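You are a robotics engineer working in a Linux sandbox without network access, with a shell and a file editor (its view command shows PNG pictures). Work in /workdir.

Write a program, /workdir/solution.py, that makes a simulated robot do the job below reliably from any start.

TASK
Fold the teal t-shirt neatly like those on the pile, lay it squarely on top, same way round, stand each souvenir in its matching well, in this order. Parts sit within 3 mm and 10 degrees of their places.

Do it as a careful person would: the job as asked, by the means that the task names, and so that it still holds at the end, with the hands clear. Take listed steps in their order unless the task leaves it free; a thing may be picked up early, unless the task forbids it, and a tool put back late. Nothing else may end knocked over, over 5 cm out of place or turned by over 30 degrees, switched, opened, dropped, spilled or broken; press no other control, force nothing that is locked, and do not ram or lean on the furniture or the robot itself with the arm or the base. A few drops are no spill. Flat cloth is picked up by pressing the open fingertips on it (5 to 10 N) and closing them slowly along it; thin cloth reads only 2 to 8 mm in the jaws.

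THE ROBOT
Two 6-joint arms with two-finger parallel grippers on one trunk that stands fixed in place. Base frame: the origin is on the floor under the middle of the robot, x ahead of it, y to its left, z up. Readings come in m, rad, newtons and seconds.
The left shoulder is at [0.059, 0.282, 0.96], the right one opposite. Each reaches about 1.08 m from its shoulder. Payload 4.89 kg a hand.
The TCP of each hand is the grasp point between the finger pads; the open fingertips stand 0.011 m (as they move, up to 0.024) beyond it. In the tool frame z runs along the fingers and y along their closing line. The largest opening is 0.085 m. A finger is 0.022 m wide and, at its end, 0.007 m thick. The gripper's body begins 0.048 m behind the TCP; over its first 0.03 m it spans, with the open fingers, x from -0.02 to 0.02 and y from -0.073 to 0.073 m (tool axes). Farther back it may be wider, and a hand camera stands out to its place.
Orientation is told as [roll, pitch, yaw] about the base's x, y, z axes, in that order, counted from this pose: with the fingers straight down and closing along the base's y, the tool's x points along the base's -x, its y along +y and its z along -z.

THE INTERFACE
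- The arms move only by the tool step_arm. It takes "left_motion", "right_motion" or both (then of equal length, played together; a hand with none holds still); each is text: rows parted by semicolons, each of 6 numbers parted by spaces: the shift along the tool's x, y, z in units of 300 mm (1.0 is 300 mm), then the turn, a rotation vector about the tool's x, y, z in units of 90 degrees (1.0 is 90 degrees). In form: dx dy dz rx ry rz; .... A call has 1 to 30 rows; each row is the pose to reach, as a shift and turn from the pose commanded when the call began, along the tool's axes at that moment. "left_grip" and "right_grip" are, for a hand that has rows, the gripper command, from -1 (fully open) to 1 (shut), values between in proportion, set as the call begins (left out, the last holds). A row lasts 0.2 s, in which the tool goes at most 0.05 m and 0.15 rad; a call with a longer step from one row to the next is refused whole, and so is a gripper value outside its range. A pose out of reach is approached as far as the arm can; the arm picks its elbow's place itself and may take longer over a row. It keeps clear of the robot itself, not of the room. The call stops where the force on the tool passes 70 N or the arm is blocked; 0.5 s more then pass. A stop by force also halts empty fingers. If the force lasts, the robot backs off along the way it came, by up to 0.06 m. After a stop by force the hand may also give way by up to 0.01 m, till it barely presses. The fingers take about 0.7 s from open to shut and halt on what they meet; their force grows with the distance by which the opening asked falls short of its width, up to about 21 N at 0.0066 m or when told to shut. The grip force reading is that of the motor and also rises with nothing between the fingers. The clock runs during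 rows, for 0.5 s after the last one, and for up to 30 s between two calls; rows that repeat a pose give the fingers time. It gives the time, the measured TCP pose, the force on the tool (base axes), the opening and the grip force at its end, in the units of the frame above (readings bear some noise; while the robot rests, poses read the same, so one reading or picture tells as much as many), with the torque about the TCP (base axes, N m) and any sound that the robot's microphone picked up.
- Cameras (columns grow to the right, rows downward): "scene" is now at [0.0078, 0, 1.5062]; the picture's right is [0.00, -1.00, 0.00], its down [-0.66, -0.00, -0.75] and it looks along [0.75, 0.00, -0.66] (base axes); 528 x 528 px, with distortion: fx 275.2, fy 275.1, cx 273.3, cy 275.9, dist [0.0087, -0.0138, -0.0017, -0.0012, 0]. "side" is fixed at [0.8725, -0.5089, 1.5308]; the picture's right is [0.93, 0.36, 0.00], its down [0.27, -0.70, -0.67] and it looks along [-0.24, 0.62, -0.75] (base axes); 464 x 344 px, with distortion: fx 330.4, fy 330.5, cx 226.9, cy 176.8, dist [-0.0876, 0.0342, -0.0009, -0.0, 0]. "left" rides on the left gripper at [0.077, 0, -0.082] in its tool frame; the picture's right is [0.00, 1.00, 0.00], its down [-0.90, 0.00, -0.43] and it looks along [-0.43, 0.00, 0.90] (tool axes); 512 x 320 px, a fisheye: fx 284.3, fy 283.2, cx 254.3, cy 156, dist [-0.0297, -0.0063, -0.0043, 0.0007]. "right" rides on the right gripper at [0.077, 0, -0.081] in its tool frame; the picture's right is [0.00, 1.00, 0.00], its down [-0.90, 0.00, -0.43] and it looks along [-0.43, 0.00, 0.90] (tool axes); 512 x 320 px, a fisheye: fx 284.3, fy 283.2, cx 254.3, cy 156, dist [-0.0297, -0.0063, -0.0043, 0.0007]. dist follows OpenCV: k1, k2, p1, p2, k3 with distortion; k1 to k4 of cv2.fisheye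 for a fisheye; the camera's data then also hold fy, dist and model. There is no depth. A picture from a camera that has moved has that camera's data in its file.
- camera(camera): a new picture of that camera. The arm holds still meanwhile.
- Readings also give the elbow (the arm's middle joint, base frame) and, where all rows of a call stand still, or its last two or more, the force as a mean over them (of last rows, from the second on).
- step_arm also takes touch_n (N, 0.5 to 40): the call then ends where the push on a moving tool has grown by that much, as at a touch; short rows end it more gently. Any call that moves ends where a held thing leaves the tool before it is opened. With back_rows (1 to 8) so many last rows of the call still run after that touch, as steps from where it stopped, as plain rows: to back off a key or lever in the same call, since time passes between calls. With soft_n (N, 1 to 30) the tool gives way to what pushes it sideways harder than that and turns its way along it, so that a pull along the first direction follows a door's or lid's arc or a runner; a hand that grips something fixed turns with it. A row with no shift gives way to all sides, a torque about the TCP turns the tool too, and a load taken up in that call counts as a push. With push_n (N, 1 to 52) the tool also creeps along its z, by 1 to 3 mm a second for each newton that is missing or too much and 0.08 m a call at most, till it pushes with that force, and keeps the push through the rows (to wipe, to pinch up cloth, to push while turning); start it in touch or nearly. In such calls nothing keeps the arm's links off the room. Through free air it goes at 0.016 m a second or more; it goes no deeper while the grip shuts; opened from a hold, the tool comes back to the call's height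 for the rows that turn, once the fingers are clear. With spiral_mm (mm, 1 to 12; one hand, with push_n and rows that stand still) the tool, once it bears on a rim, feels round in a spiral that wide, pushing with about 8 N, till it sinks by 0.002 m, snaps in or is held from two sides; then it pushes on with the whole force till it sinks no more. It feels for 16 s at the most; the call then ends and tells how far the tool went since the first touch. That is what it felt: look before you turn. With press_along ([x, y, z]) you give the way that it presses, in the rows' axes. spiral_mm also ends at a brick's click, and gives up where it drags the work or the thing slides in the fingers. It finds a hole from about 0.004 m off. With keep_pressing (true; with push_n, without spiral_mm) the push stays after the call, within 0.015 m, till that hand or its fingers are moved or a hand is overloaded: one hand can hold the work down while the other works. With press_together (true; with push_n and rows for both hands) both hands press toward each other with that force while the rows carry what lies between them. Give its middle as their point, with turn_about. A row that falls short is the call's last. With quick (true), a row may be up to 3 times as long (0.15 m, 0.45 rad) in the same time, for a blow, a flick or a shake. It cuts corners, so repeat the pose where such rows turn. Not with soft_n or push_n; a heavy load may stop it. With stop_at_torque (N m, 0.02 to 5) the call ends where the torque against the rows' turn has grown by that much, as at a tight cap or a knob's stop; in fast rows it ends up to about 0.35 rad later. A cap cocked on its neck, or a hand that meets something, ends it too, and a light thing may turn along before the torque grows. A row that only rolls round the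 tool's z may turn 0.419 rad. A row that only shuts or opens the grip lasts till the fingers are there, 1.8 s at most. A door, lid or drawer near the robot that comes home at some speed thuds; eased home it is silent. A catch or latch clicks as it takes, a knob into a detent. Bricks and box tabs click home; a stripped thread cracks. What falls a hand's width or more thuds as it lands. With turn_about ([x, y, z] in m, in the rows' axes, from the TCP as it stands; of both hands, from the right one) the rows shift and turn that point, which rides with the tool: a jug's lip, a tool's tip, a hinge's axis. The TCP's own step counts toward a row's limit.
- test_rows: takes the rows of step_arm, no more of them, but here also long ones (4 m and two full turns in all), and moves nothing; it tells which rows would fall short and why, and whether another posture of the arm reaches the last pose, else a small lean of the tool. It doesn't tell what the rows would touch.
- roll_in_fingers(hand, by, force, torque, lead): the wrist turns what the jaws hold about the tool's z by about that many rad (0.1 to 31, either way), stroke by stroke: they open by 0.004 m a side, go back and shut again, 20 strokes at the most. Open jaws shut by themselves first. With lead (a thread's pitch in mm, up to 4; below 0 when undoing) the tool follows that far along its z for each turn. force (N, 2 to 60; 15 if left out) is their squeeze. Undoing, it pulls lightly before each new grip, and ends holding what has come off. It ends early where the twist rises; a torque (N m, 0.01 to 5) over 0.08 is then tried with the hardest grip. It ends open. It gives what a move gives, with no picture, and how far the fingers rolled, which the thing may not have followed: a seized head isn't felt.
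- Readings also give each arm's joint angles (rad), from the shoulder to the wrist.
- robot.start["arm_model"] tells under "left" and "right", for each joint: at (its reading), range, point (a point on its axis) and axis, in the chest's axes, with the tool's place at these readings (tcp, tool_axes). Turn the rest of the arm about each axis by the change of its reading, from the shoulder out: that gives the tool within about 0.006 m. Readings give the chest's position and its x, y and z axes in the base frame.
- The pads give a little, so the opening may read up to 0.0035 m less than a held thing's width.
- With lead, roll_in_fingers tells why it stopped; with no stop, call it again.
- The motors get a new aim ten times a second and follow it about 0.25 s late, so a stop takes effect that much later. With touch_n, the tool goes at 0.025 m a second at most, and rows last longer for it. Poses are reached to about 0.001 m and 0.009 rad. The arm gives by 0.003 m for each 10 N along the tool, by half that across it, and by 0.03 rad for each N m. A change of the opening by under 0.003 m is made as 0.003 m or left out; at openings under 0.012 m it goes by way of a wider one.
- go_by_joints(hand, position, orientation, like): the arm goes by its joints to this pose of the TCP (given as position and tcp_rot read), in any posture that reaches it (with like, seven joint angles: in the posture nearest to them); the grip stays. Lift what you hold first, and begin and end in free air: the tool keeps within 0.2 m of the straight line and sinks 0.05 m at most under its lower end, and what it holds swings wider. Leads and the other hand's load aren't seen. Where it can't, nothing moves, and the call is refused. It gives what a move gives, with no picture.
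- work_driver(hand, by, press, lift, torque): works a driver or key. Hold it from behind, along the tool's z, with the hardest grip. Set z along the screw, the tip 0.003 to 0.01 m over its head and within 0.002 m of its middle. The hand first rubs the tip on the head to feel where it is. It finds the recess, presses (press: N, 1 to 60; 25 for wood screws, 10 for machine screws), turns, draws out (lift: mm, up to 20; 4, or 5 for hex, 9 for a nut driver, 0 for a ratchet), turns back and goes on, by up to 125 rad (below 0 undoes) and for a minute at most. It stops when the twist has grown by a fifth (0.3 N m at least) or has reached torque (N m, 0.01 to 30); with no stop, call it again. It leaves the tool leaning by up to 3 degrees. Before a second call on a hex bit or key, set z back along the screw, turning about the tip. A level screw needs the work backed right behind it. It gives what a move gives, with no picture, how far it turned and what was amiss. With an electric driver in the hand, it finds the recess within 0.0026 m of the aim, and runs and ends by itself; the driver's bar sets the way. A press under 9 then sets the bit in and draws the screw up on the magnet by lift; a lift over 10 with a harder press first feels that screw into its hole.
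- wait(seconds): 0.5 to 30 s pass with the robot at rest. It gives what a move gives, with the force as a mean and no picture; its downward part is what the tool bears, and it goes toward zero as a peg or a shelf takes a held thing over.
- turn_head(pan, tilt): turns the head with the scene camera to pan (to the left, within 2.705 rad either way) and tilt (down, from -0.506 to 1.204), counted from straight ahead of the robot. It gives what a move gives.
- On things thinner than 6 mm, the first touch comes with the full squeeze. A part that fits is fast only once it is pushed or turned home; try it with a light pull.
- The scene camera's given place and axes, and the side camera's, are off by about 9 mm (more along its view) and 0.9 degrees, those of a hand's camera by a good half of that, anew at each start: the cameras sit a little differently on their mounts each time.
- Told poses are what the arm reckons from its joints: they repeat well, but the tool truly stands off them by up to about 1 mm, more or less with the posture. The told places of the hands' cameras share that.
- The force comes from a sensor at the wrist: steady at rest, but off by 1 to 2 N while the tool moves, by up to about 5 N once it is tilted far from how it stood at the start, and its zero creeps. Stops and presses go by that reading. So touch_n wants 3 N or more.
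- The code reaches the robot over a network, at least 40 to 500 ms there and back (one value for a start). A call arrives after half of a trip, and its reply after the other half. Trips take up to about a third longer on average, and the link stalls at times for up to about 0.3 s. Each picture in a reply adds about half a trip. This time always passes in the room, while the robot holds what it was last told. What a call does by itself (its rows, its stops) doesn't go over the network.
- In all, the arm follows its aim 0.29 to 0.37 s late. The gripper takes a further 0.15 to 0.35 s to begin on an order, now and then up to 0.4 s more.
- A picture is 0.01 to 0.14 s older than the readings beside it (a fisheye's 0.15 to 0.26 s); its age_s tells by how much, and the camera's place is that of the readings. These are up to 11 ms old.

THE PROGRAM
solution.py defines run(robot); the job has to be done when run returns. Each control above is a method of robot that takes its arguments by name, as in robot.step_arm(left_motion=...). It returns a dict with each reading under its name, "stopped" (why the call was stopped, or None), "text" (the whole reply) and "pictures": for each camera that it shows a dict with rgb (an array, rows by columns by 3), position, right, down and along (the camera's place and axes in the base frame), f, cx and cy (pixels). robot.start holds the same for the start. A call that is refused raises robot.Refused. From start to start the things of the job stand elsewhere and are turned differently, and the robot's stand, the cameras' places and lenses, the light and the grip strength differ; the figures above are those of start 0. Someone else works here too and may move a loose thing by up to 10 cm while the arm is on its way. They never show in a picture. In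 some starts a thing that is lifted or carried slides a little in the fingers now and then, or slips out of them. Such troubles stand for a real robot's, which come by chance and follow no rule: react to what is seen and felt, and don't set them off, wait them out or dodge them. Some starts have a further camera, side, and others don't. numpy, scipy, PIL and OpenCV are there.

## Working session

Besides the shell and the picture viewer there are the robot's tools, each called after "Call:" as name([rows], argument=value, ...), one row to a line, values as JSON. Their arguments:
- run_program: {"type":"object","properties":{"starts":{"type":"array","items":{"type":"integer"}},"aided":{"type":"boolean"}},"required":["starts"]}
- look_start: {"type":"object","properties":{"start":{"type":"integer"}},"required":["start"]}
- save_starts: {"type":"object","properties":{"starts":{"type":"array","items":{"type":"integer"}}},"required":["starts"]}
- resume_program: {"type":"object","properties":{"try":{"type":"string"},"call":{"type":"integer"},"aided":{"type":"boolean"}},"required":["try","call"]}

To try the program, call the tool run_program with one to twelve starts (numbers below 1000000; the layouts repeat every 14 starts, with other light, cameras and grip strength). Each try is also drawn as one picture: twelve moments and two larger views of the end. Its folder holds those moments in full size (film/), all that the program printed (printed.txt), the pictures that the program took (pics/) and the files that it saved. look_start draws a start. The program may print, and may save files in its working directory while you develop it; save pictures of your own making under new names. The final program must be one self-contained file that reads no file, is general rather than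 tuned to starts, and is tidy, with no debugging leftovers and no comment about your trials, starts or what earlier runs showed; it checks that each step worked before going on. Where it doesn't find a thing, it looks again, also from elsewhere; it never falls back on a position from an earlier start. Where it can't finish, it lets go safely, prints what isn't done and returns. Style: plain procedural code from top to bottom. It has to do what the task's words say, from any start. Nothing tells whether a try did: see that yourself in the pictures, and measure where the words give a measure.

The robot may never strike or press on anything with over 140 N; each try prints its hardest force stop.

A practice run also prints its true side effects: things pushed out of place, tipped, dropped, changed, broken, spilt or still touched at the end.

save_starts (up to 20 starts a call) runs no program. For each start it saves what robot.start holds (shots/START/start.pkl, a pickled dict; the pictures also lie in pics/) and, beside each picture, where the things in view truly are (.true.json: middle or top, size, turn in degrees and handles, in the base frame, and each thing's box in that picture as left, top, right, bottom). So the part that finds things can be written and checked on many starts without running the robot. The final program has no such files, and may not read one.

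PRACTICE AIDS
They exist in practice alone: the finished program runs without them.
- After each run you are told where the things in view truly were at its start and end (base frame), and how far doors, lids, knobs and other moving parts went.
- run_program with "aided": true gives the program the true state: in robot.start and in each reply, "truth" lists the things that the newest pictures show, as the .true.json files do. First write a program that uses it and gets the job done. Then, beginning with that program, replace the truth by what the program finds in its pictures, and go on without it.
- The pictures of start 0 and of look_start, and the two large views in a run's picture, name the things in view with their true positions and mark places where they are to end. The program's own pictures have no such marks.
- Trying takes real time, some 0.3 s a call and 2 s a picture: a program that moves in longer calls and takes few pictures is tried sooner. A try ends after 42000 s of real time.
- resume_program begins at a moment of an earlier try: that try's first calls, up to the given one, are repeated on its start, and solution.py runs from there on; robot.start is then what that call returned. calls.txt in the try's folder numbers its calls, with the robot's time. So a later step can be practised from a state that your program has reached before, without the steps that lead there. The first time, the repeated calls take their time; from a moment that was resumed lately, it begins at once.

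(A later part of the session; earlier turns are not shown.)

```bash
cd /workdir && cat src/d_carry.py
```

```text
# ---------------------------------------------------------------- finding and moving rigid things

VIEWPOINTS = [(0.68, 0.22), (0.68, 0.0), (0.86, 0.3), (0.84, 0.05), (0.66, 0.42), (0.68, -0.22), (0.84, -0.2),
              (0.8, 0.5)]


def make_way(hand):
    """Send the other hand to its rest."""
    other = OTHER[hand]
    if np.linalg.norm(aim(other)[0] - rest_pose(other)[0]) > 0.05:
        travel({other: rest_pose(other)}, 0.9)


def view_from(x, y):
    """A picture of the table from a hand above this place."""
    hand = 'left' if y > -0.1 else 'right'
    make_way(hand)
    spot = vec(x, y, 1.0)
    yaw = 0.5 * outward(hand, spot)
    travel({hand: (spot, down(yaw, max(least_tilt(hand, spot, yaw) or 0, 0.05)))}, 0.9, {hand: WIDE}, settle=2)
    return photo(hand)


def looking_at(hand, point, height, yaw=None, aside=0.3):
    """The steepest pose from which a hand's camera, so high over a point, sees it clear of the fingers."""
    yaw = outward(hand, point) if yaw is None else yaw
    for lean in np.arange(0.2, 1.2, 0.05):
        axes = down(yaw, lean - aside)
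        pose = point + (UP - heading(yaw) * np.tan(lean)) * height - axes @ vec(0.077, 0, -0.082), axes
        if reachable(hand, *pose):
            break
    return pose


def survey(names):
    """Look from one place after another till the named souvenirs, or the stand, have been seen."""
    missing = list(names)
    for x, y in VIEWPOINTS:
        picture = view_from(x, y)
        for name in list(missing):
            found = find_stand(picture) if name == 'stand' else find_souvenir(picture, name)
            if found is not None:
                state[name] = found
                missing.remove(name)
                compare(name)  #D
        if not missing:
            return
    raise Setback('cannot find the ' + ' and the '.join(missing))


def hand_hull(gap):
    """Points on the fingers, the gripper's body and its camera, in tool axes."""
    sections = ((tip_depth(gap), 0.0075, 0.011), (0.005, 0.009, 0.011), (-0.012, 0.014, 0.011), (-0.025, 0.03, 0.015),
                (-0.045, 0.04, 0.02))
    fingers = [(x * half, s * (gap / 2 + y * out), z) for z, out, half in sections
               for s in (-1, 1) for x in (-1, 0, 1) for y in (0, 0.5, 1)]
    body = [(x, y, -0.06) for x in (-0.035, 0, 0.035) for y in (-0.04, 0, 0.04)]
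    camera = [(x, y, z) for x, z in ((0.059, -0.07), (0.095, -0.088), (0.082, -0.117), (0.077, -0.079))
              for y in (-0.02, 0, 0.02)]
    return np.array(fingers + body + camera)


def obstacles(skip):
    """What stands on the table, as rows of x, y, yaw, half length, half width and top."""
    rows = [(*state['stand'], STAND_SIZE[0] / 2, STAND_SIZE[1] / 2, STAND_TOP)] if skip != 'stand' else []
    for name in SOUVENIRS:
        if name != skip:
            shape = resting(name, state[name]['rest'])[0]
            low, high = shape.min(axis=0), shape.max(axis=0)
            middle = placed((low + high) / 2, state[name]['where'], 0)
            rows.append((*middle[:2], state[name]['where'][2], *(high - low)[:2] / 2, state[name]['floor'] + high[2]))
    return np.array(rows + [(x, y, 0, 0.008, 0.008, TABLE + 0.022) for x, y in state['heap']])


def room(points, boxes):
    """How far the points stay clear of the boxes and of the table."""
    x, y = points[:, :1] - boxes[:, 0], points[:, 1:2] - boxes[:, 1]
    cos, sin = np.cos(boxes[:, 2]), np.sin(boxes[:, 2])
    beside = np.maximum(np.abs(x * cos + y * sin) - boxes[:, 3], np.abs(y * cos - x * sin) - boxes[:, 4])
    return min(np.maximum(beside, 2.5 * (points[:, 2:] - boxes[:, 5])).min(), 2.5 * (points[:, 2].min() - TABLE))


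def middle_of(name, spot):
    origin, axes = frame_of(name, spot)
    return origin + axes @ np.mean(SOUVENIRS[name]['shape'], axis=0)


def carried(pose, before, after):
    """Where a pose gets to when it rides with a frame from `before` to `after`."""
    turn = after[1] @ before[1].T
    return after[0] + turn @ (pose[0] - before[0]), turn @ pose[1]


def grasps(name):
    """Tool poses and widths that take a souvenir between level fingers, the most upright first."""
    part, (origin, axes) = SOUVENIRS[name], frame_of(name, state[name])
    widths = part['widths']
    middle = origin + axes[:, 2] * (part['grip'] + 0.008)
    lowest = state[name]['floor'] + (part['grip'] if state[name]['rest'] is UPRIGHT else 0.003)
    for tilt in (0, 0.15, -0.15, 0.3, -0.3, 0.45, -0.45, 0.6, -0.6, 0.72, -0.72, -0.85, -1.0):
        for k in range(0, 24, 6 if len(widths) == 2 else 1):
            closing, width = axes @ heading(k * np.pi / 12), widths[k // 6 % len(widths)]
            if abs(closing[2]) < 0.05:
                tool = down(bearing(closing) - np.pi / 2, tilt)
                tip = middle + tool[:, 2] * 0.008
                tip[2] = max(tip[2], lowest + 0.011 * abs(np.sin(tilt)))
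                yield tips_at(tip, tool, width), width


def backed(pose, length=0.065):
    """The pose drawn back along the fingers."""
    return pose[0] - pose[1][:, 2] * length, pose[1]


def serves(hand, pose, rise):
    """Whether a hand reaches a pose and so far above it, clear of the table and of the other arm at rest."""
    p, axes = pose
    return SIDE[hand] * p[1] > -0.2 and axes[2, 2] < -0.55 and reachable(hand, p, axes) and reachable(hand, p + UP * rise, axes)


def plan_carry(name, spots):
    """The roomiest and most upright way to take a souvenir to one of the spots (best first), or None."""
    boxes, here, best = obstacles(name), frame_of(name, state[name]), None
    for pick, width in grasps(name):
        tilt = np.arccos(np.clip(-pick[1][2, 2], -1, 1))
        if best and best['score'] > 1.2 - tilt:
            break
        able = [hand for hand in HANDS if serves(hand, pick, 0.03)]
        gap = max(width, 0.028 * (name == 'pawn')) + 0.014
        clear = room(pick[0] + hand_hull(gap) @ pick[1].T, boxes) if able else -1
        for rank, spot in enumerate(spots if clear > -0.012 else []):
            put = carried(pick, here, frame_of(name, spot))
            for hand in able:
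                if serves(hand, put, 0.06):
                    least = min(clear, room(put[0] + hand_hull(width + 0.008) @ put[1].T, boxes), 0.006)
                    rolls = abs(posture(hand, *pick)[3]) + abs(posture(hand, *put)[3])
                    score = 240 * least - tilt - 0.05 * rolls - 0.02 * rank
                    if least > (0.0005 if 'well' in spot else -0.012) and (not best or score > best['score']):
                        best = dict(score=score, hand=hand, pick=pick, put=put, width=width, gap=gap, spot=spot)
            if best and best['spot'] is spot and best['pick'] is pick:
                break
    return best


def free_spots(name, xs, ys, nearest, rest=UPRIGHT, yaws=None):
    """Places on the table with room for a souvenir and the fingers, nearest to a point first."""
    boxes = obstacles(name)
    places = [vec(x, y, TABLE + 0.05) for x in xs for y in ys]
    boxes[:, 5] = 2.0
    places = sorted((p for p in places if room(p[None], boxes) > 0.042), key=lambda p: dist(p, nearest))[:10]
    return [dict(where=vec(p[0], p[1], yaw), rest=rest, floor=TABLE) for p in places
            for yaw in ([state[name]['where'][2]] if yaws is None else yaws)]


def plan_step(name, spots):
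    """A carry to the spots, or else one that stands the souvenir up or brings it where both hands reach."""
    now = state[name]
    # Far away it is seen at too flat an angle for a grasp that is true enough for its well.
    direct = now['rest'] is UPRIGHT and now['floor'] == TABLE and (now['where'][0] < 0.96 or not any('well' in spot for spot in spots))
    plan = plan_carry(name, spots) if direct else None
    middle = np.arange(state['near'] + 0.08, 0.86, 0.025), np.arange(-0.08, 0.36, 0.025)
    turns = np.arange(8) * np.pi / 4
    if now['rest'] is not UPRIGHT:
        # One that stands on its head is turned over in two steps, by way of its side.
        rest = UPRIGHT if now['rest'][2, 2] > -0.9 else spin(SOUVENIRS[name]['falls'][0])
        plan = plan_carry(name, free_spots(name, *middle, (0.75, 0.15), rest, turns))
    if plan is None:
        # A toppled one is laid with its foot away from the robot, so that tilted fingers can stand it up.
        foot = bearing(-now['rest'][:, 2]) if now['rest'] is not UPRIGHT else None
        yaws = now['where'][2] + vec(0.7, -0.7, 0) if foot is None else -foot + vec(0, -0.5, 0.5, -1.2, 1.2)
        plan = plan_carry(name, free_spots(name, *middle, (0.75, 0.05), now['rest'], yaws))
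    if plan is None:
        raise Setback('cannot reach the ' + name)
    return plan


def holding(hand, width):
    return abs(opening(hand) - width) < 0.0045


def take(name, plan):
    """Look at a souvenir from close by and grasp it. Returns the tool's pose, or None if that has to be redone."""
    hand, planned = plan['hand'], frame_of(name, state[name])
    make_way(hand)
    travel({hand: backed(plan['pick'])}, 0.84, {hand: plan['gap']}, settle=2)
    found = find_souvenir(photo(hand), name)
    if found is None:
        relocate(name, hand)
        return None
    worse = found['misfit'] > 0.0012 > state[name]['misfit'] or state[name]['rest'] is not UPRIGHT
    if worse and dist(middle_of(name, found), middle_of(name, state[name])) < 0.012:
        found = state[name]
    elif len(SOUVENIRS[name]['widths']) == 1 and abs(found['rest'][2, 2]) > 0.9:
        found['where'][2] = state[name]['where'][2]
    elif found['rest'] is UPRIGHT:
        period = np.pi if name == 'house' else np.pi / 2
        found['where'][2] = state[name]['where'][2] + wrap(found['where'][2] - state[name]['where'][2], period)
    state[name] = found
    compare(name)  #D
    seen = frame_of(name, found)
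    if np.linalg.norm(seen[0] - planned[0]) > 0.012 or angle_between(seen[1], planned[1]) > 0.35:
        return None
    pick = carried(plan['pick'], planned, seen)
    move({hand: backed(pick, 0.04)}, 0.12)
    if move({hand: pick}, 0.025, touch_n=8):
        grip({hand: 0.0})
        log('took', name, opening(hand), force(hand))  #D
        if holding(hand, plan['width']):
            return pick
    let_go(hand, plan['gap'])
    return None


def let_go(hand, gap):
    """Open the fingers and draw them back."""
    grip({hand: gap}, 2)
    move({hand: backed(aim(hand))}, 0.2, settle=2)


def bring(hand, name, put, above=0.0):
    """Carry what the hand holds to above a pose, clear of all that stands along the way. Tells if it still holds it."""
    boxes, start, width = obstacles(name), aim(hand), opening(hand)
    way = np.linspace(start[0], put[0], 20)
    passed = [box[5] for box in boxes if min(dist(p, box) for p in way) < 0.06 + np.hypot(box[3], box[4])]
    height = max(passed + [TABLE]) + 0.015 + max(start[0][2] - state[name]['floor'], 0.04)
    travel({hand: raised(hand, put, max(height, put[0][2] + above))}, height, speed=0.22, settle=2)
    return opening(hand) > width - 0.004


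def set_down(hand, put):
    """Lower what the hand holds till it bears on something. Returns how far above the pose that was."""
    move({hand: (put[0] + UP * 0.012, put[1])}, 0.12)
    move({hand: (put[0] - UP * 0.005, put[1])}, 0.025, touch_n=4)
    return measured(hand)[0][2] - put[0][2]


def look_at_stand(hand, well=None):
    """Measure the stand anew from where the hand is. Tells whether it was seen, with the named well."""
    picture = photo(hand)
    where, wells = fit_stand(picture, state['stand'])
    log('stand wells', wells)  #D
    if not (well in wells if well else len(wells) >= max(3 - len(state['seated']), 1)):
        where = find_stand(picture)
    if where is not None:
        where[2] = state['stand'][2] + wrap(where[2] - state['stand'][2])
        state['stand'] = where
        compare('stand')  #D
    for name in state['seated']:
        state[name]['where'] = well_of(name)
    return where is not None


def insert(hand, name, put):
    """Lower a held souvenir into its well, feeling round for the well if it bears on the rim."""
    for _ in range(3):
        before = level(state['stand'], 0), spin(UP * state['stand'][2])
        if not look_at_stand(hand, name):
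            return False
        after = level(state['stand'], 0), spin(UP * state['stand'][2])
        put = carried(put, before, after)
        if dist(before[0], after[0]) < 0.01 or not reachable(hand, *put):
            break
        travel({hand: raised(hand, put, aim(hand)[0][2])}, aim(hand)[0][2], speed=0.2, settle=2)
    if not reachable(hand, *put):
        return False
    move({hand: (put[0] + UP * 0.045, put[1])}, 0.15)
    above = set_down(hand, put)
    log('insert', name, 'above', above, force(hand)); inspect(hand, name)  #D
    if name == 'pawn':
        # Held by its head, it would swivel if it were dragged, so it is lifted for each try.
        for way in np.radians([0, 180, 60, 240, 120, 300]):
            if above > 0.003:
                above = set_down(hand, (put[0] + put[1] @ heading(way) * [0.002, 0.002, 0], put[1]))
                log('tap', way, above); inspect(hand, name)  #D
    elif above > 0.003:
        play({hand: [aim(hand)] * 3}, push_n=8, spiral_mm=4, press_along=list(aim(hand)[1].T @ -UP))
        above = measured(hand)[0][2] - put[0][2]
        log('spiral', name, 'above', above, measured(hand)[0] - put[0], force(hand)); inspect(hand, name)  #D
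    return above < 0.003


def relocate(name, hand):
    """Find a souvenir again: from where the hand is, from above its last place, or else from all over the table."""
    found = find_souvenir(photo(hand), name)
    if found is None:
        travel({hand: looking_at(hand, level(aim(hand)[0], TABLE), 0.24)}, 0.86, {hand: WIDE}, settle=2)
        found = find_souvenir(photo(hand), name)
    if found is None:
        survey([name])
    else:
        state[name] = found
        compare(name)  #D


def carry(name, spots):
    """One step of a souvenir toward the spots: look, grasp, carry, set down, let go and look again."""
    if state[name]['rest'] is not UPRIGHT:
        middle = middle_of(name, state[name])
        hand = 'left' if middle[1] > -0.1 else 'right'
        make_way(hand)
        travel({hand: looking_at(hand, middle, 0.18)}, 0.86, {hand: WIDE}, settle=2)
        relocate(name, hand)
    plan = plan_step(name, spots)
    hand, spot = plan['hand'], plan['spot']
    log('plan', name, hand, plan['score'], 'tilt', [round(np.degrees(np.arccos(min(1, -plan[k][1][2, 2])))) for k in ('pick', 'put')], spot['where'], 'well' in spot)  #D
    pick = take(name, plan)
    if pick is None:
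        return
    put = carried(pick, frame_of(name, state[name]), frame_of(name, spot))
    held = bring(hand, name, put, 0.065 * ('well' in spot))
    inserted = held and 'well' in spot and insert(hand, name, put)
    if held and 'well' in spot and not inserted:
        move({hand: raised(hand, aim(hand), aim(hand)[0][2] + 0.03)}, 0.1)
        held, spot, put = bring(hand, name, pick), state[name], pick
    if not held:
        travel({hand: looking_at(hand, level(aim(hand)[0], TABLE), 0.24)}, 0.86, {hand: WIDE}, settle=2)
    else:
        if not inserted:
            set_down(hand, put)
        let_go(hand, plan['width'] + 0.009)
        state[name] = dict(spot, where=well_of(name) if inserted else spot['where'], misfit=0.002)
    if inserted and not looks_seated(photo(hand), name):
        travel({hand: looking_at(hand, level(well_of(name), STAND_TOP), 0.2)}, 0.86, {hand: WIDE}, settle=2)
        look_at_stand(hand)
        inserted = looks_seated(photo(hand), name)
    if inserted:
        state['seated'].append(name)
    else:
        relocate(name, hand)


def seat(name):
    """Stand a souvenir in its well."""
    for _ in range(10):
        well, count = well_of(name), {'house': 2, 'cube': 4, 'tower': 4}.get(name, 12)
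        yaws = sorted(well[2] + np.arange(count) * 2 * np.pi / count, key=lambda a: abs(wrap(a - state[name]['where'][2])))
        carry(name, [dict(where=vec(*well[:2], yaw), rest=UPRIGHT, floor=STAND_TOP - WELL_DEPTH, well=True) for yaw in yaws])
        if name in state['seated']:
            return
    raise Setback('the %s is not in its well' % name)


def stand_grasp(where, end, yaw, tilt):
    """The tool pose with one finger in the stand's middle well and the other beyond one of its ends."""
    tip = placed(vec(0, end * 0.0425, 0), where, TABLE + 0.0085 + 0.011 * abs(np.sin(tilt)))
    return tips_at(tip, down(where[2] + yaw, tilt), 0.06)


def plan_slide(goal):
    """The hand and the grasp that slide the stand farthest toward the goal, and how far that is."""
    here, boxes, plans = state['stand'], obstacles('stand'), []
    for hand, end, yaw, tilt in product(HANDS, (-1, 1), (0, np.pi), (0, 0.15, -0.15, 0.3, -0.3, 0.45, -0.45)):
        share = -0.1
        for trial in np.linspace(0, 1, 11):
            p, axes = stand_grasp(here + (goal - here) * trial, end, yaw, tilt)
            if not serves(hand, (p, axes), 0.02) or room(p + hand_hull(0.072) @ axes.T, boxes) < 0.003:
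                break
            share = trial
        if share > 0:
            roll = posture(hand, *stand_grasp(here, end, yaw, tilt))[3]
            plans.append((10 * share - abs(tilt) - 0.1 * abs(roll), hand, (end, yaw, tilt), share))
    if not plans:
        raise Setback('cannot reach the stand')
    return max(plans)[1:]


def slide_stand(goal, tolerance):
    """Slide the stand to (x, y, yaw)."""
    for _ in range(6):
        planned = state['stand']
        goal = vec(goal[0], goal[1], planned[2] + wrap(goal[2] - planned[2]))
        if dist(planned, goal) < tolerance and abs(goal[2] - planned[2]) < 10 * tolerance:
            return
        hand, grasp, share = plan_slide(goal)
        log('slide', hand, grasp, share)  #D
        make_way(hand)
        travel({hand: backed(stand_grasp(planned, *grasp), 0.08)}, 0.86, {hand: 0.072}, settle=2)
        if look_at_stand(hand) and dist(state['stand'], planned) < 0.015:
            pick, end = stand_grasp(state['stand'], *grasp), planned + (goal - planned) * share
            move({hand: [backed(pick, 0.04), backed(pick, 0.012)]}, 0.15)
            if move({hand: pick}, 0.025, touch_n=5):
                grip({hand: 0.0})
                log('stand held', opening(hand), force(hand))  #D
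                if holding(hand, 0.059):
                    move({hand: stand_grasp(end, *grasp)}, 0.15, 0.5)
                    state['stand'] = end
            let_go(hand, 0.072)
        if not look_at_stand(hand):
            survey(['stand'])
    raise Setback('the stand will not slide')


def lane_distance(p, a, b):
    """Distance of a point from the stretch between two others."""
    way = np.subtract(b[:2], a[:2])
    share = np.clip(np.subtract(p[:2], a[:2]) @ way / max(way @ way, 1e-9), 0, 1)
    return dist(p, a[:2] + way * share)


def clear_lane(goal, border):
    """Park at the near left every souvenir that is right of the border or in the stand's way to the goal."""
    def in_the_way(p, margin):
        return p[1] < border + margin or lane_distance(p, state['stand'], goal) < 0.11 + margin

    for _ in range(20):
        names = [name for name in SOUVENIRS if in_the_way(state[name]['where'], 0) or state[name]['rest'] is not UPRIGHT]
        if not names:
            return
        name = max(names, key=lambda n: room(level(state[n]['where'], TABLE + 0.02)[None], obstacles(n) + [0, 0, 0, 0, 0, 1]))
        xs, ys = np.arange(state['near'] + 0.05, 1.0, 0.015), np.arange(border + 0.015, state['left'] - 0.04, 0.015)
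        spots = [spot for x in xs for spot in free_spots(name, [x], ys, (x, border)) if not in_the_way(spot['where'], 0.01)]
        carry(name, sorted(spots, key=lambda spot: dist(spot['where'], (state['near'], border + 0.05)))[:12])
    raise Setback('cannot clear the table')
```

```bash
cd /workdir && cat src/f_cloth.py
```

```text
# ---------------------------------------------------------------- seeing and holding cloth

MIDDLE = -0.02
WORK_AREA = (0.46, 1.16, -0.34, 0.4)


def cloth_points(pictures, box=WORK_AREA, z=TABLE + 0.003):
    """The places that the shirt covers, each judged by the picture that sees it best."""
    votes = 0
    for picture in pictures:
        bare = (np.abs(picture['red']) < 0.15) & (np.abs(picture['blue']) < 0.25) & (picture['light'] > -1.0)
        view, places = top_view(picture, teal(picture) - 1.0 * bare, box, 0.002, z)
        votes = votes + view / np.linalg.norm(places - picture['position'], axis=-1) ** 6
    patches = blobs(morph(morph(votes > 0, cv2.MORPH_CLOSE, 3), cv2.MORPH_OPEN, 3), 100)
    if not patches:
        raise Setback('the shirt is not in view')
    return places[binary_fill_holes(patches[0])] * [1, 1, 0]


def look_at_cloth(x=0.78, y=MIDDLE):
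    """Pictures from both hands, side by side above a place."""
    travel({hand: within_reach(hand, (vec(x, y + SIDE[hand] * 0.15, 1.07), down(-SIDE[hand] * np.pi / 2, -0.08)))
            for hand in HANDS}, settle=2)
    return [photo(hand) for hand in HANDS]


def corner(points, way):
    """The cloth's farthest tip along a direction, and the direction from there into the cloth."""
    apart = np.linalg.norm(points - points[np.argmax(points @ way)], axis=1)
    tip = points[(apart < 0.015) & (points @ way > (points @ way).max() - 0.002)].mean(axis=0)
    return tip, unit(points[apart < 0.045].mean(axis=0) - tip)


def holds(hand):
    return 0.0008 < opening(hand) < 0.02


def tips(hand):
    p, axes = aim(hand)
    return p + axes[:, 2] * tip_depth(0)


def pinch_pose(hand, spot, across, gap, least=0.0):
    """The pose with the open fingertips on a spot, closing across a direction as nearly as the arm's reach allows."""
    out = outward(hand, spot)
    for share, tilt in product((1, 0.7, 0.4, 0), np.arange(least, 0.9, 0.04)):
        yaw = out + wrap(bearing(across) - out, np.pi) * share
        tip = level(spot, TABLE + 0.011 * np.sin(tilt)) + heading(yaw) * min(0.03 * tilt, 0.007)
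        p, axes = tips_at(tip, down(yaw, tilt), gap)
        if reachable(hand, p, axes) and reachable(hand, p + UP * 0.04, axes):
            return p, axes
    raise Setback('the shirt is out of reach')


def hover(poses, gap):
    above = {hand: (p + UP * 0.04, axes) for hand, (p, axes) in poses.items()}
    if not travel(above, 0.85, {hand: gap for hand in poses}, settle=2):
        raise Setback('the arms were held up')


def pinch(poses):
    """From just above, press the open fingertips on the cloth, close them and lift. Returns the hands that missed."""
    free = {hand: force(hand)[2] for hand in poses}
    move({hand: [(p + UP * z, axes) for z in (0.012, 0.004, -0.0007)] for hand, (p, axes) in poses.items()}, 0.15, settle=1)
    for _ in range(4):
        push = {hand: force(hand)[2] - free[hand] for hand in poses}
        log('press', np.array(list(push.values())), np.array([1000 * (aim(h)[0][2] - poses[h][0][2]) for h in push]))  #D
        if all(5 < value < 11 for value in push.values()):
            break
        move({hand: (aim(hand)[0] + UP * (push[hand] - 7.5) * 0.00035, aim(hand)[1]) for hand in poses}, settle=1)
    for rows in (3, 2, 2):
        grip({hand: 0.0 for hand in poses}, rows)
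        log('closed', {h: (opening(h), float(force(h)[2]), state['reading'][h + '_gripper_force']) for h in poses})  #D
        if all(opening(hand) < 0.007 for hand in poses):
            break
    move({hand: (aim(hand)[0] + UP * 0.015, aim(hand)[1]) for hand in poses}, 0.1)
    log('lifted', {h: opening(h) for h in poses})  #D
    return [hand for hand in poses if not holds(hand)]


def pinch_at(poses, gap):
    """Pinch the cloth at these poses; a hand that misses tries again."""
    for _ in range(3):
        hover(poses, gap)
        poses = {hand: poses[hand] for hand in pinch(poses)}
        if not poses:
            return
    raise Setback('cannot pinch the shirt')


def pinch_corners(corners, bite, gap, swivel=0.0):
    """Pinch tips of the cloth (hand -> tip and inward direction), each after a look from close by."""
    def pose(hand, depth):
        tip, inward = corners[hand]
        return pinch_pose(hand, tip + heading(bearing(inward) - SIDE[hand] * swivel * 0.7) * depth, heading(bearing(inward) - SIDE[hand] * swivel), gap)

    for attempt in range(3):
        hover({hand: pose(hand, bite) for hand in corners}, gap)
        poses = {}
        for hand, (tip, inward) in corners.items():
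            box = tip[0] - 0.07, tip[0] + 0.07, tip[1] - 0.07, tip[1] + 0.07
            tip = corner(cloth_points([photo(hand)], box), -inward)[0]
            log('corner', hand, corners[hand][0], tip, inward); true_corner(tip)  #D
            corners[hand] = tip, inward
            poses[hand] = pose(hand, bite + 0.005 * attempt)
        corners = {hand: corners[hand] for hand in pinch(poses)}
        if not corners:
            return
    raise Setback('cannot pinch the shirt')


def tipped(hand, tip, axes):
    """The pose with the shut fingertips at a place, tilted away from the arm's base as far as the reach needs."""
    for _ in range(20):
        if posture(hand, *tips_at(tip, axes))[0] > 0.803:
            axes = spin(heading(outward(hand, tip) - np.pi / 2) * 0.03) @ axes
    return tips_at(tip, axes)


def held_at(hand, tip, yaw, tilt):
    """The pose with the shut fingertips at a place, tilted at least so far and as far as the reach needs."""
    while tilt < 1.3 and posture(hand, *tips_at(tip, down(yaw, tilt)))[0] > 0.803:
        tilt += 0.03
    return tips_at(tip, down(yaw, tilt))


def both(x, height, width, inward, tilt, y=MIDDLE):
    """Poses of both hands abreast, turned toward each other."""
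    return {hand: held_at(hand, vec(x, y + SIDE[hand] * width / 2, TABLE + height), -SIDE[hand] * inward, tilt) for hand in HANDS}


def haul(steps, speed=0.22, settle=0):
    """Move hands that hold cloth through steps (hand -> pose), and check that they still hold it."""
    done = move({hand: [step[hand] for step in steps] for hand in steps[0]}, speed, 0.7, settle=settle)
    if not all(holds(hand) for hand in steps[0]):
        raise Setback('the shirt slipped out')
    if not done:
        raise Setback('the arms were held up')


def release(hands, gap=0.04):
    """Open the fingers and lift them off the cloth."""
    grip({hand: gap for hand in hands}, 2)
    move({hand: (aim(hand)[0] + UP * 0.03 - aim(hand)[1][:, 2] * 0.03, aim(hand)[1]) for hand in hands}, 0.15)


def draw_taut(x, height, least, most, inward, tilt):
    """Hold the shirt up and draw the hands apart till it pulls. Returns a width with a little slack."""
    haul([both(x, height, least, inward, tilt)], settle=2)
    log('before taut', least, force('left'), force('right'))  #D
    move(both(x, height, most, inward, tilt), 0.025, touch_n=3)
    log('taut', dist(tips('left'), tips('right')), force('left'), force('right'), opening('left'), opening('right'))  #D
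    return dist(tips('left'), tips('right')) - 0.012


def lay_away(length, end, width, inward):
    """Lay the shirt, hanging so long, on the table while the hands move away to x = end."""
    start = end - length - 0.03
    haul([both(start, length + 0.04, width, inward, 0.6)], settle=3)
    haul([both(start + length * share, length * (1 - share) + 0.03, width, inward, 0.6 - 0.3 * share) for share in (0, 0.5, 0.8, 1)]
         + [both(end, 0.014, width, inward, 0.3)], 0.2)


# ---------------------------------------------------------------- opening the shirt out

def pick_up(ways):
    """Pinch with the right hand the first tip of the shirt that it reaches, looking along these headings."""
    points = cloth_points(look_at_cloth(y=-0.1), (0.5, 1.16, -0.4, 0.4))
    for way in ways:
        tip, inward = corner(points, heading(way))
        if dist(tip, arm_base('right')) < 1.0 and tip[0] > state['near'] + 0.02:
            make_way('right')
            return pinch_corners({'right': (tip, inward)}, 0.02, 0.045)
    raise Setback('the shirt is out of reach')


def string_out():
    """Hang the shirt from the right hand and lay it from right to left like a rope. Returns its two ends."""
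    make_way('right')
    lift = held_at('right', level(tips('right'), TABLE + 0.25), 0.6, 0.5)
    haul([{'right': lift}, {'right': held_at('right', vec(0.78, -0.29, TABLE + 0.62), 0.6, 0.9)}], 0.24, settle=4)
    rope = [(vec(0.78, -0.29, 0.57), 0.9), (vec(0.81, -0.03, 0.3), 0.7), (vec(0.83, 0.22, 0.04), 0.4), (vec(0.83, 0.25, 0.014), 0.4)]
    haul([{'right': held_at('right', tip + UP * TABLE, 0.7, tilt)} for tip, tilt in rope], 0.24)
    release(['right'])
    travel({'right': (vec(0.78, MIDDLE - 0.15, 1.07), down(1.2))})
    points = cloth_points(look_at_cloth())
    return {'left': corner(points, LEFT), 'right': corner(points, heading(-1.15))}


def near_corners(points):
    return {hand: corner(points, unit(LEFT * SIDE[hand] - AHEAD)) for hand in HANDS}


def shows_hem(points):
    """Whether the cloth ends toward the robot in a straight edge between two square corners, as wide as the hem."""
    left, right = (tip for tip, _ in near_corners(points).values())
    across, half = unit(left - right), dist(left, right) / 2
    aside, inward = np.abs((points - (left + right) / 2) @ across), (points - left) @ np.cross(across, UP)
    band = inward < 0.13
    inside = band & (inward > -0.02) & (aside < half + 0.035)
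    filled, stray = (inside & (aside < half)).sum() * 0.002 ** 2 / (0.26 * half), (band & ~inside).sum() * 0.002 ** 2
    log('hem?', 2 * half, filled, stray * 1e4)  #D
    return 0.14 < half < 0.185 and filled > 0.9 and stray < 0.0009


def shows_print(pictures, corners):
    """Whether the shirt, spread out with its hem at these corners, lies face up."""
    left, right = (tip for tip, _ in corners.values())
    across = unit(left - right)
    aside, inward = np.mgrid[-0.08:0.08:0.002, 0.19:0.33:0.002][..., None]
    places = level((left + right) / 2, TABLE + 0.004) + aside * across + inward * np.cross(across, UP)
    for picture in pictures:
        pixels = project(picture, places)
        red = sample(picture['rgb'][..., 0], pixels)
        if np.mean((red > 2.2 * np.median(red) + 20) & (sample(picture['blue'], pixels) > 0.2)) > 0.006:
            return True
    return False


def take_hem(side):
    """Lift the shirt by its tip on this side, lay it out by two tips till its hem shows, and hold it up by the hem.

    Returns how far apart the hands are.
    """
    pick_up(side * np.radians([90, 135, 180, -135, -90]))
    corners = string_out()
    for _ in range(3):
        apart = dist(corners['left'][0], corners['right'][0])
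        log('tips', apart)  #D
        pinch_corners(corners, 0.009, 0.034)
        width = draw_taut(0.78, 0.39, min(apart, 0.53) - 0.03, 0.58, 1.0, 0.5)
        if width < 0.42:
            break
        DEV['tag'] = 'spread'  #D
        lay_away(0.35, state['near'] + 0.42, width, 0.6)
        release(HANDS)
        pictures = look_at_cloth()
        points = cloth_points(pictures)
        corners = near_corners(points)
        if shows_hem(points):
            if not shows_print(pictures, corners):
                raise Setback('the shirt lies the wrong way up')
            apart = dist(corners['left'][0], corners['right'][0])
            DEV['tag'] = 'hem'  #D
            pinch_corners(corners, DEV['bite'], 0.03, DEV['swivel'])
            haul([both(0.76, 0.25, apart - 0.035, DEV['inward'] + 0.2, 0.4)])
            return draw_taut(0.7, 0.53, apart - 0.035, 0.36, DEV['inward'] + 0.2, 0.7)
        other = min(HANDS, key=lambda hand: (corners[hand][0] - LEFT * MIDDLE) @ (LEFT * SIDE[hand] - AHEAD))
        corners[other] = corner(points, LEFT * SIDE[other])
    raise Setback('the shirt stays tangled')


def put_down():
    """Lower whatever the hands hold onto the middle of the table, clear of the pile, and let go."""
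    hands = [hand for hand in HANDS if holds(hand)]
    width = min(dist(tips('left'), tips('right')), 0.26) * (len(hands) == 2)
    steps = [both(0.8, height, width, 0.6, 0.6, MIDDLE + 0.09 * ('home' in state)) for height in (0.42, 0.05)]
    if len(hands) == 1:
        make_way(*hands)
    if hands:
        move({hand: [held_at(hand, level(tips(hand), TABLE + 0.42), -SIDE[hand] * 0.6, 0.6)] + [step[hand] for step in steps]
              for hand in hands})
    release(HANDS)
    state['top'] = PILE_TOP
```

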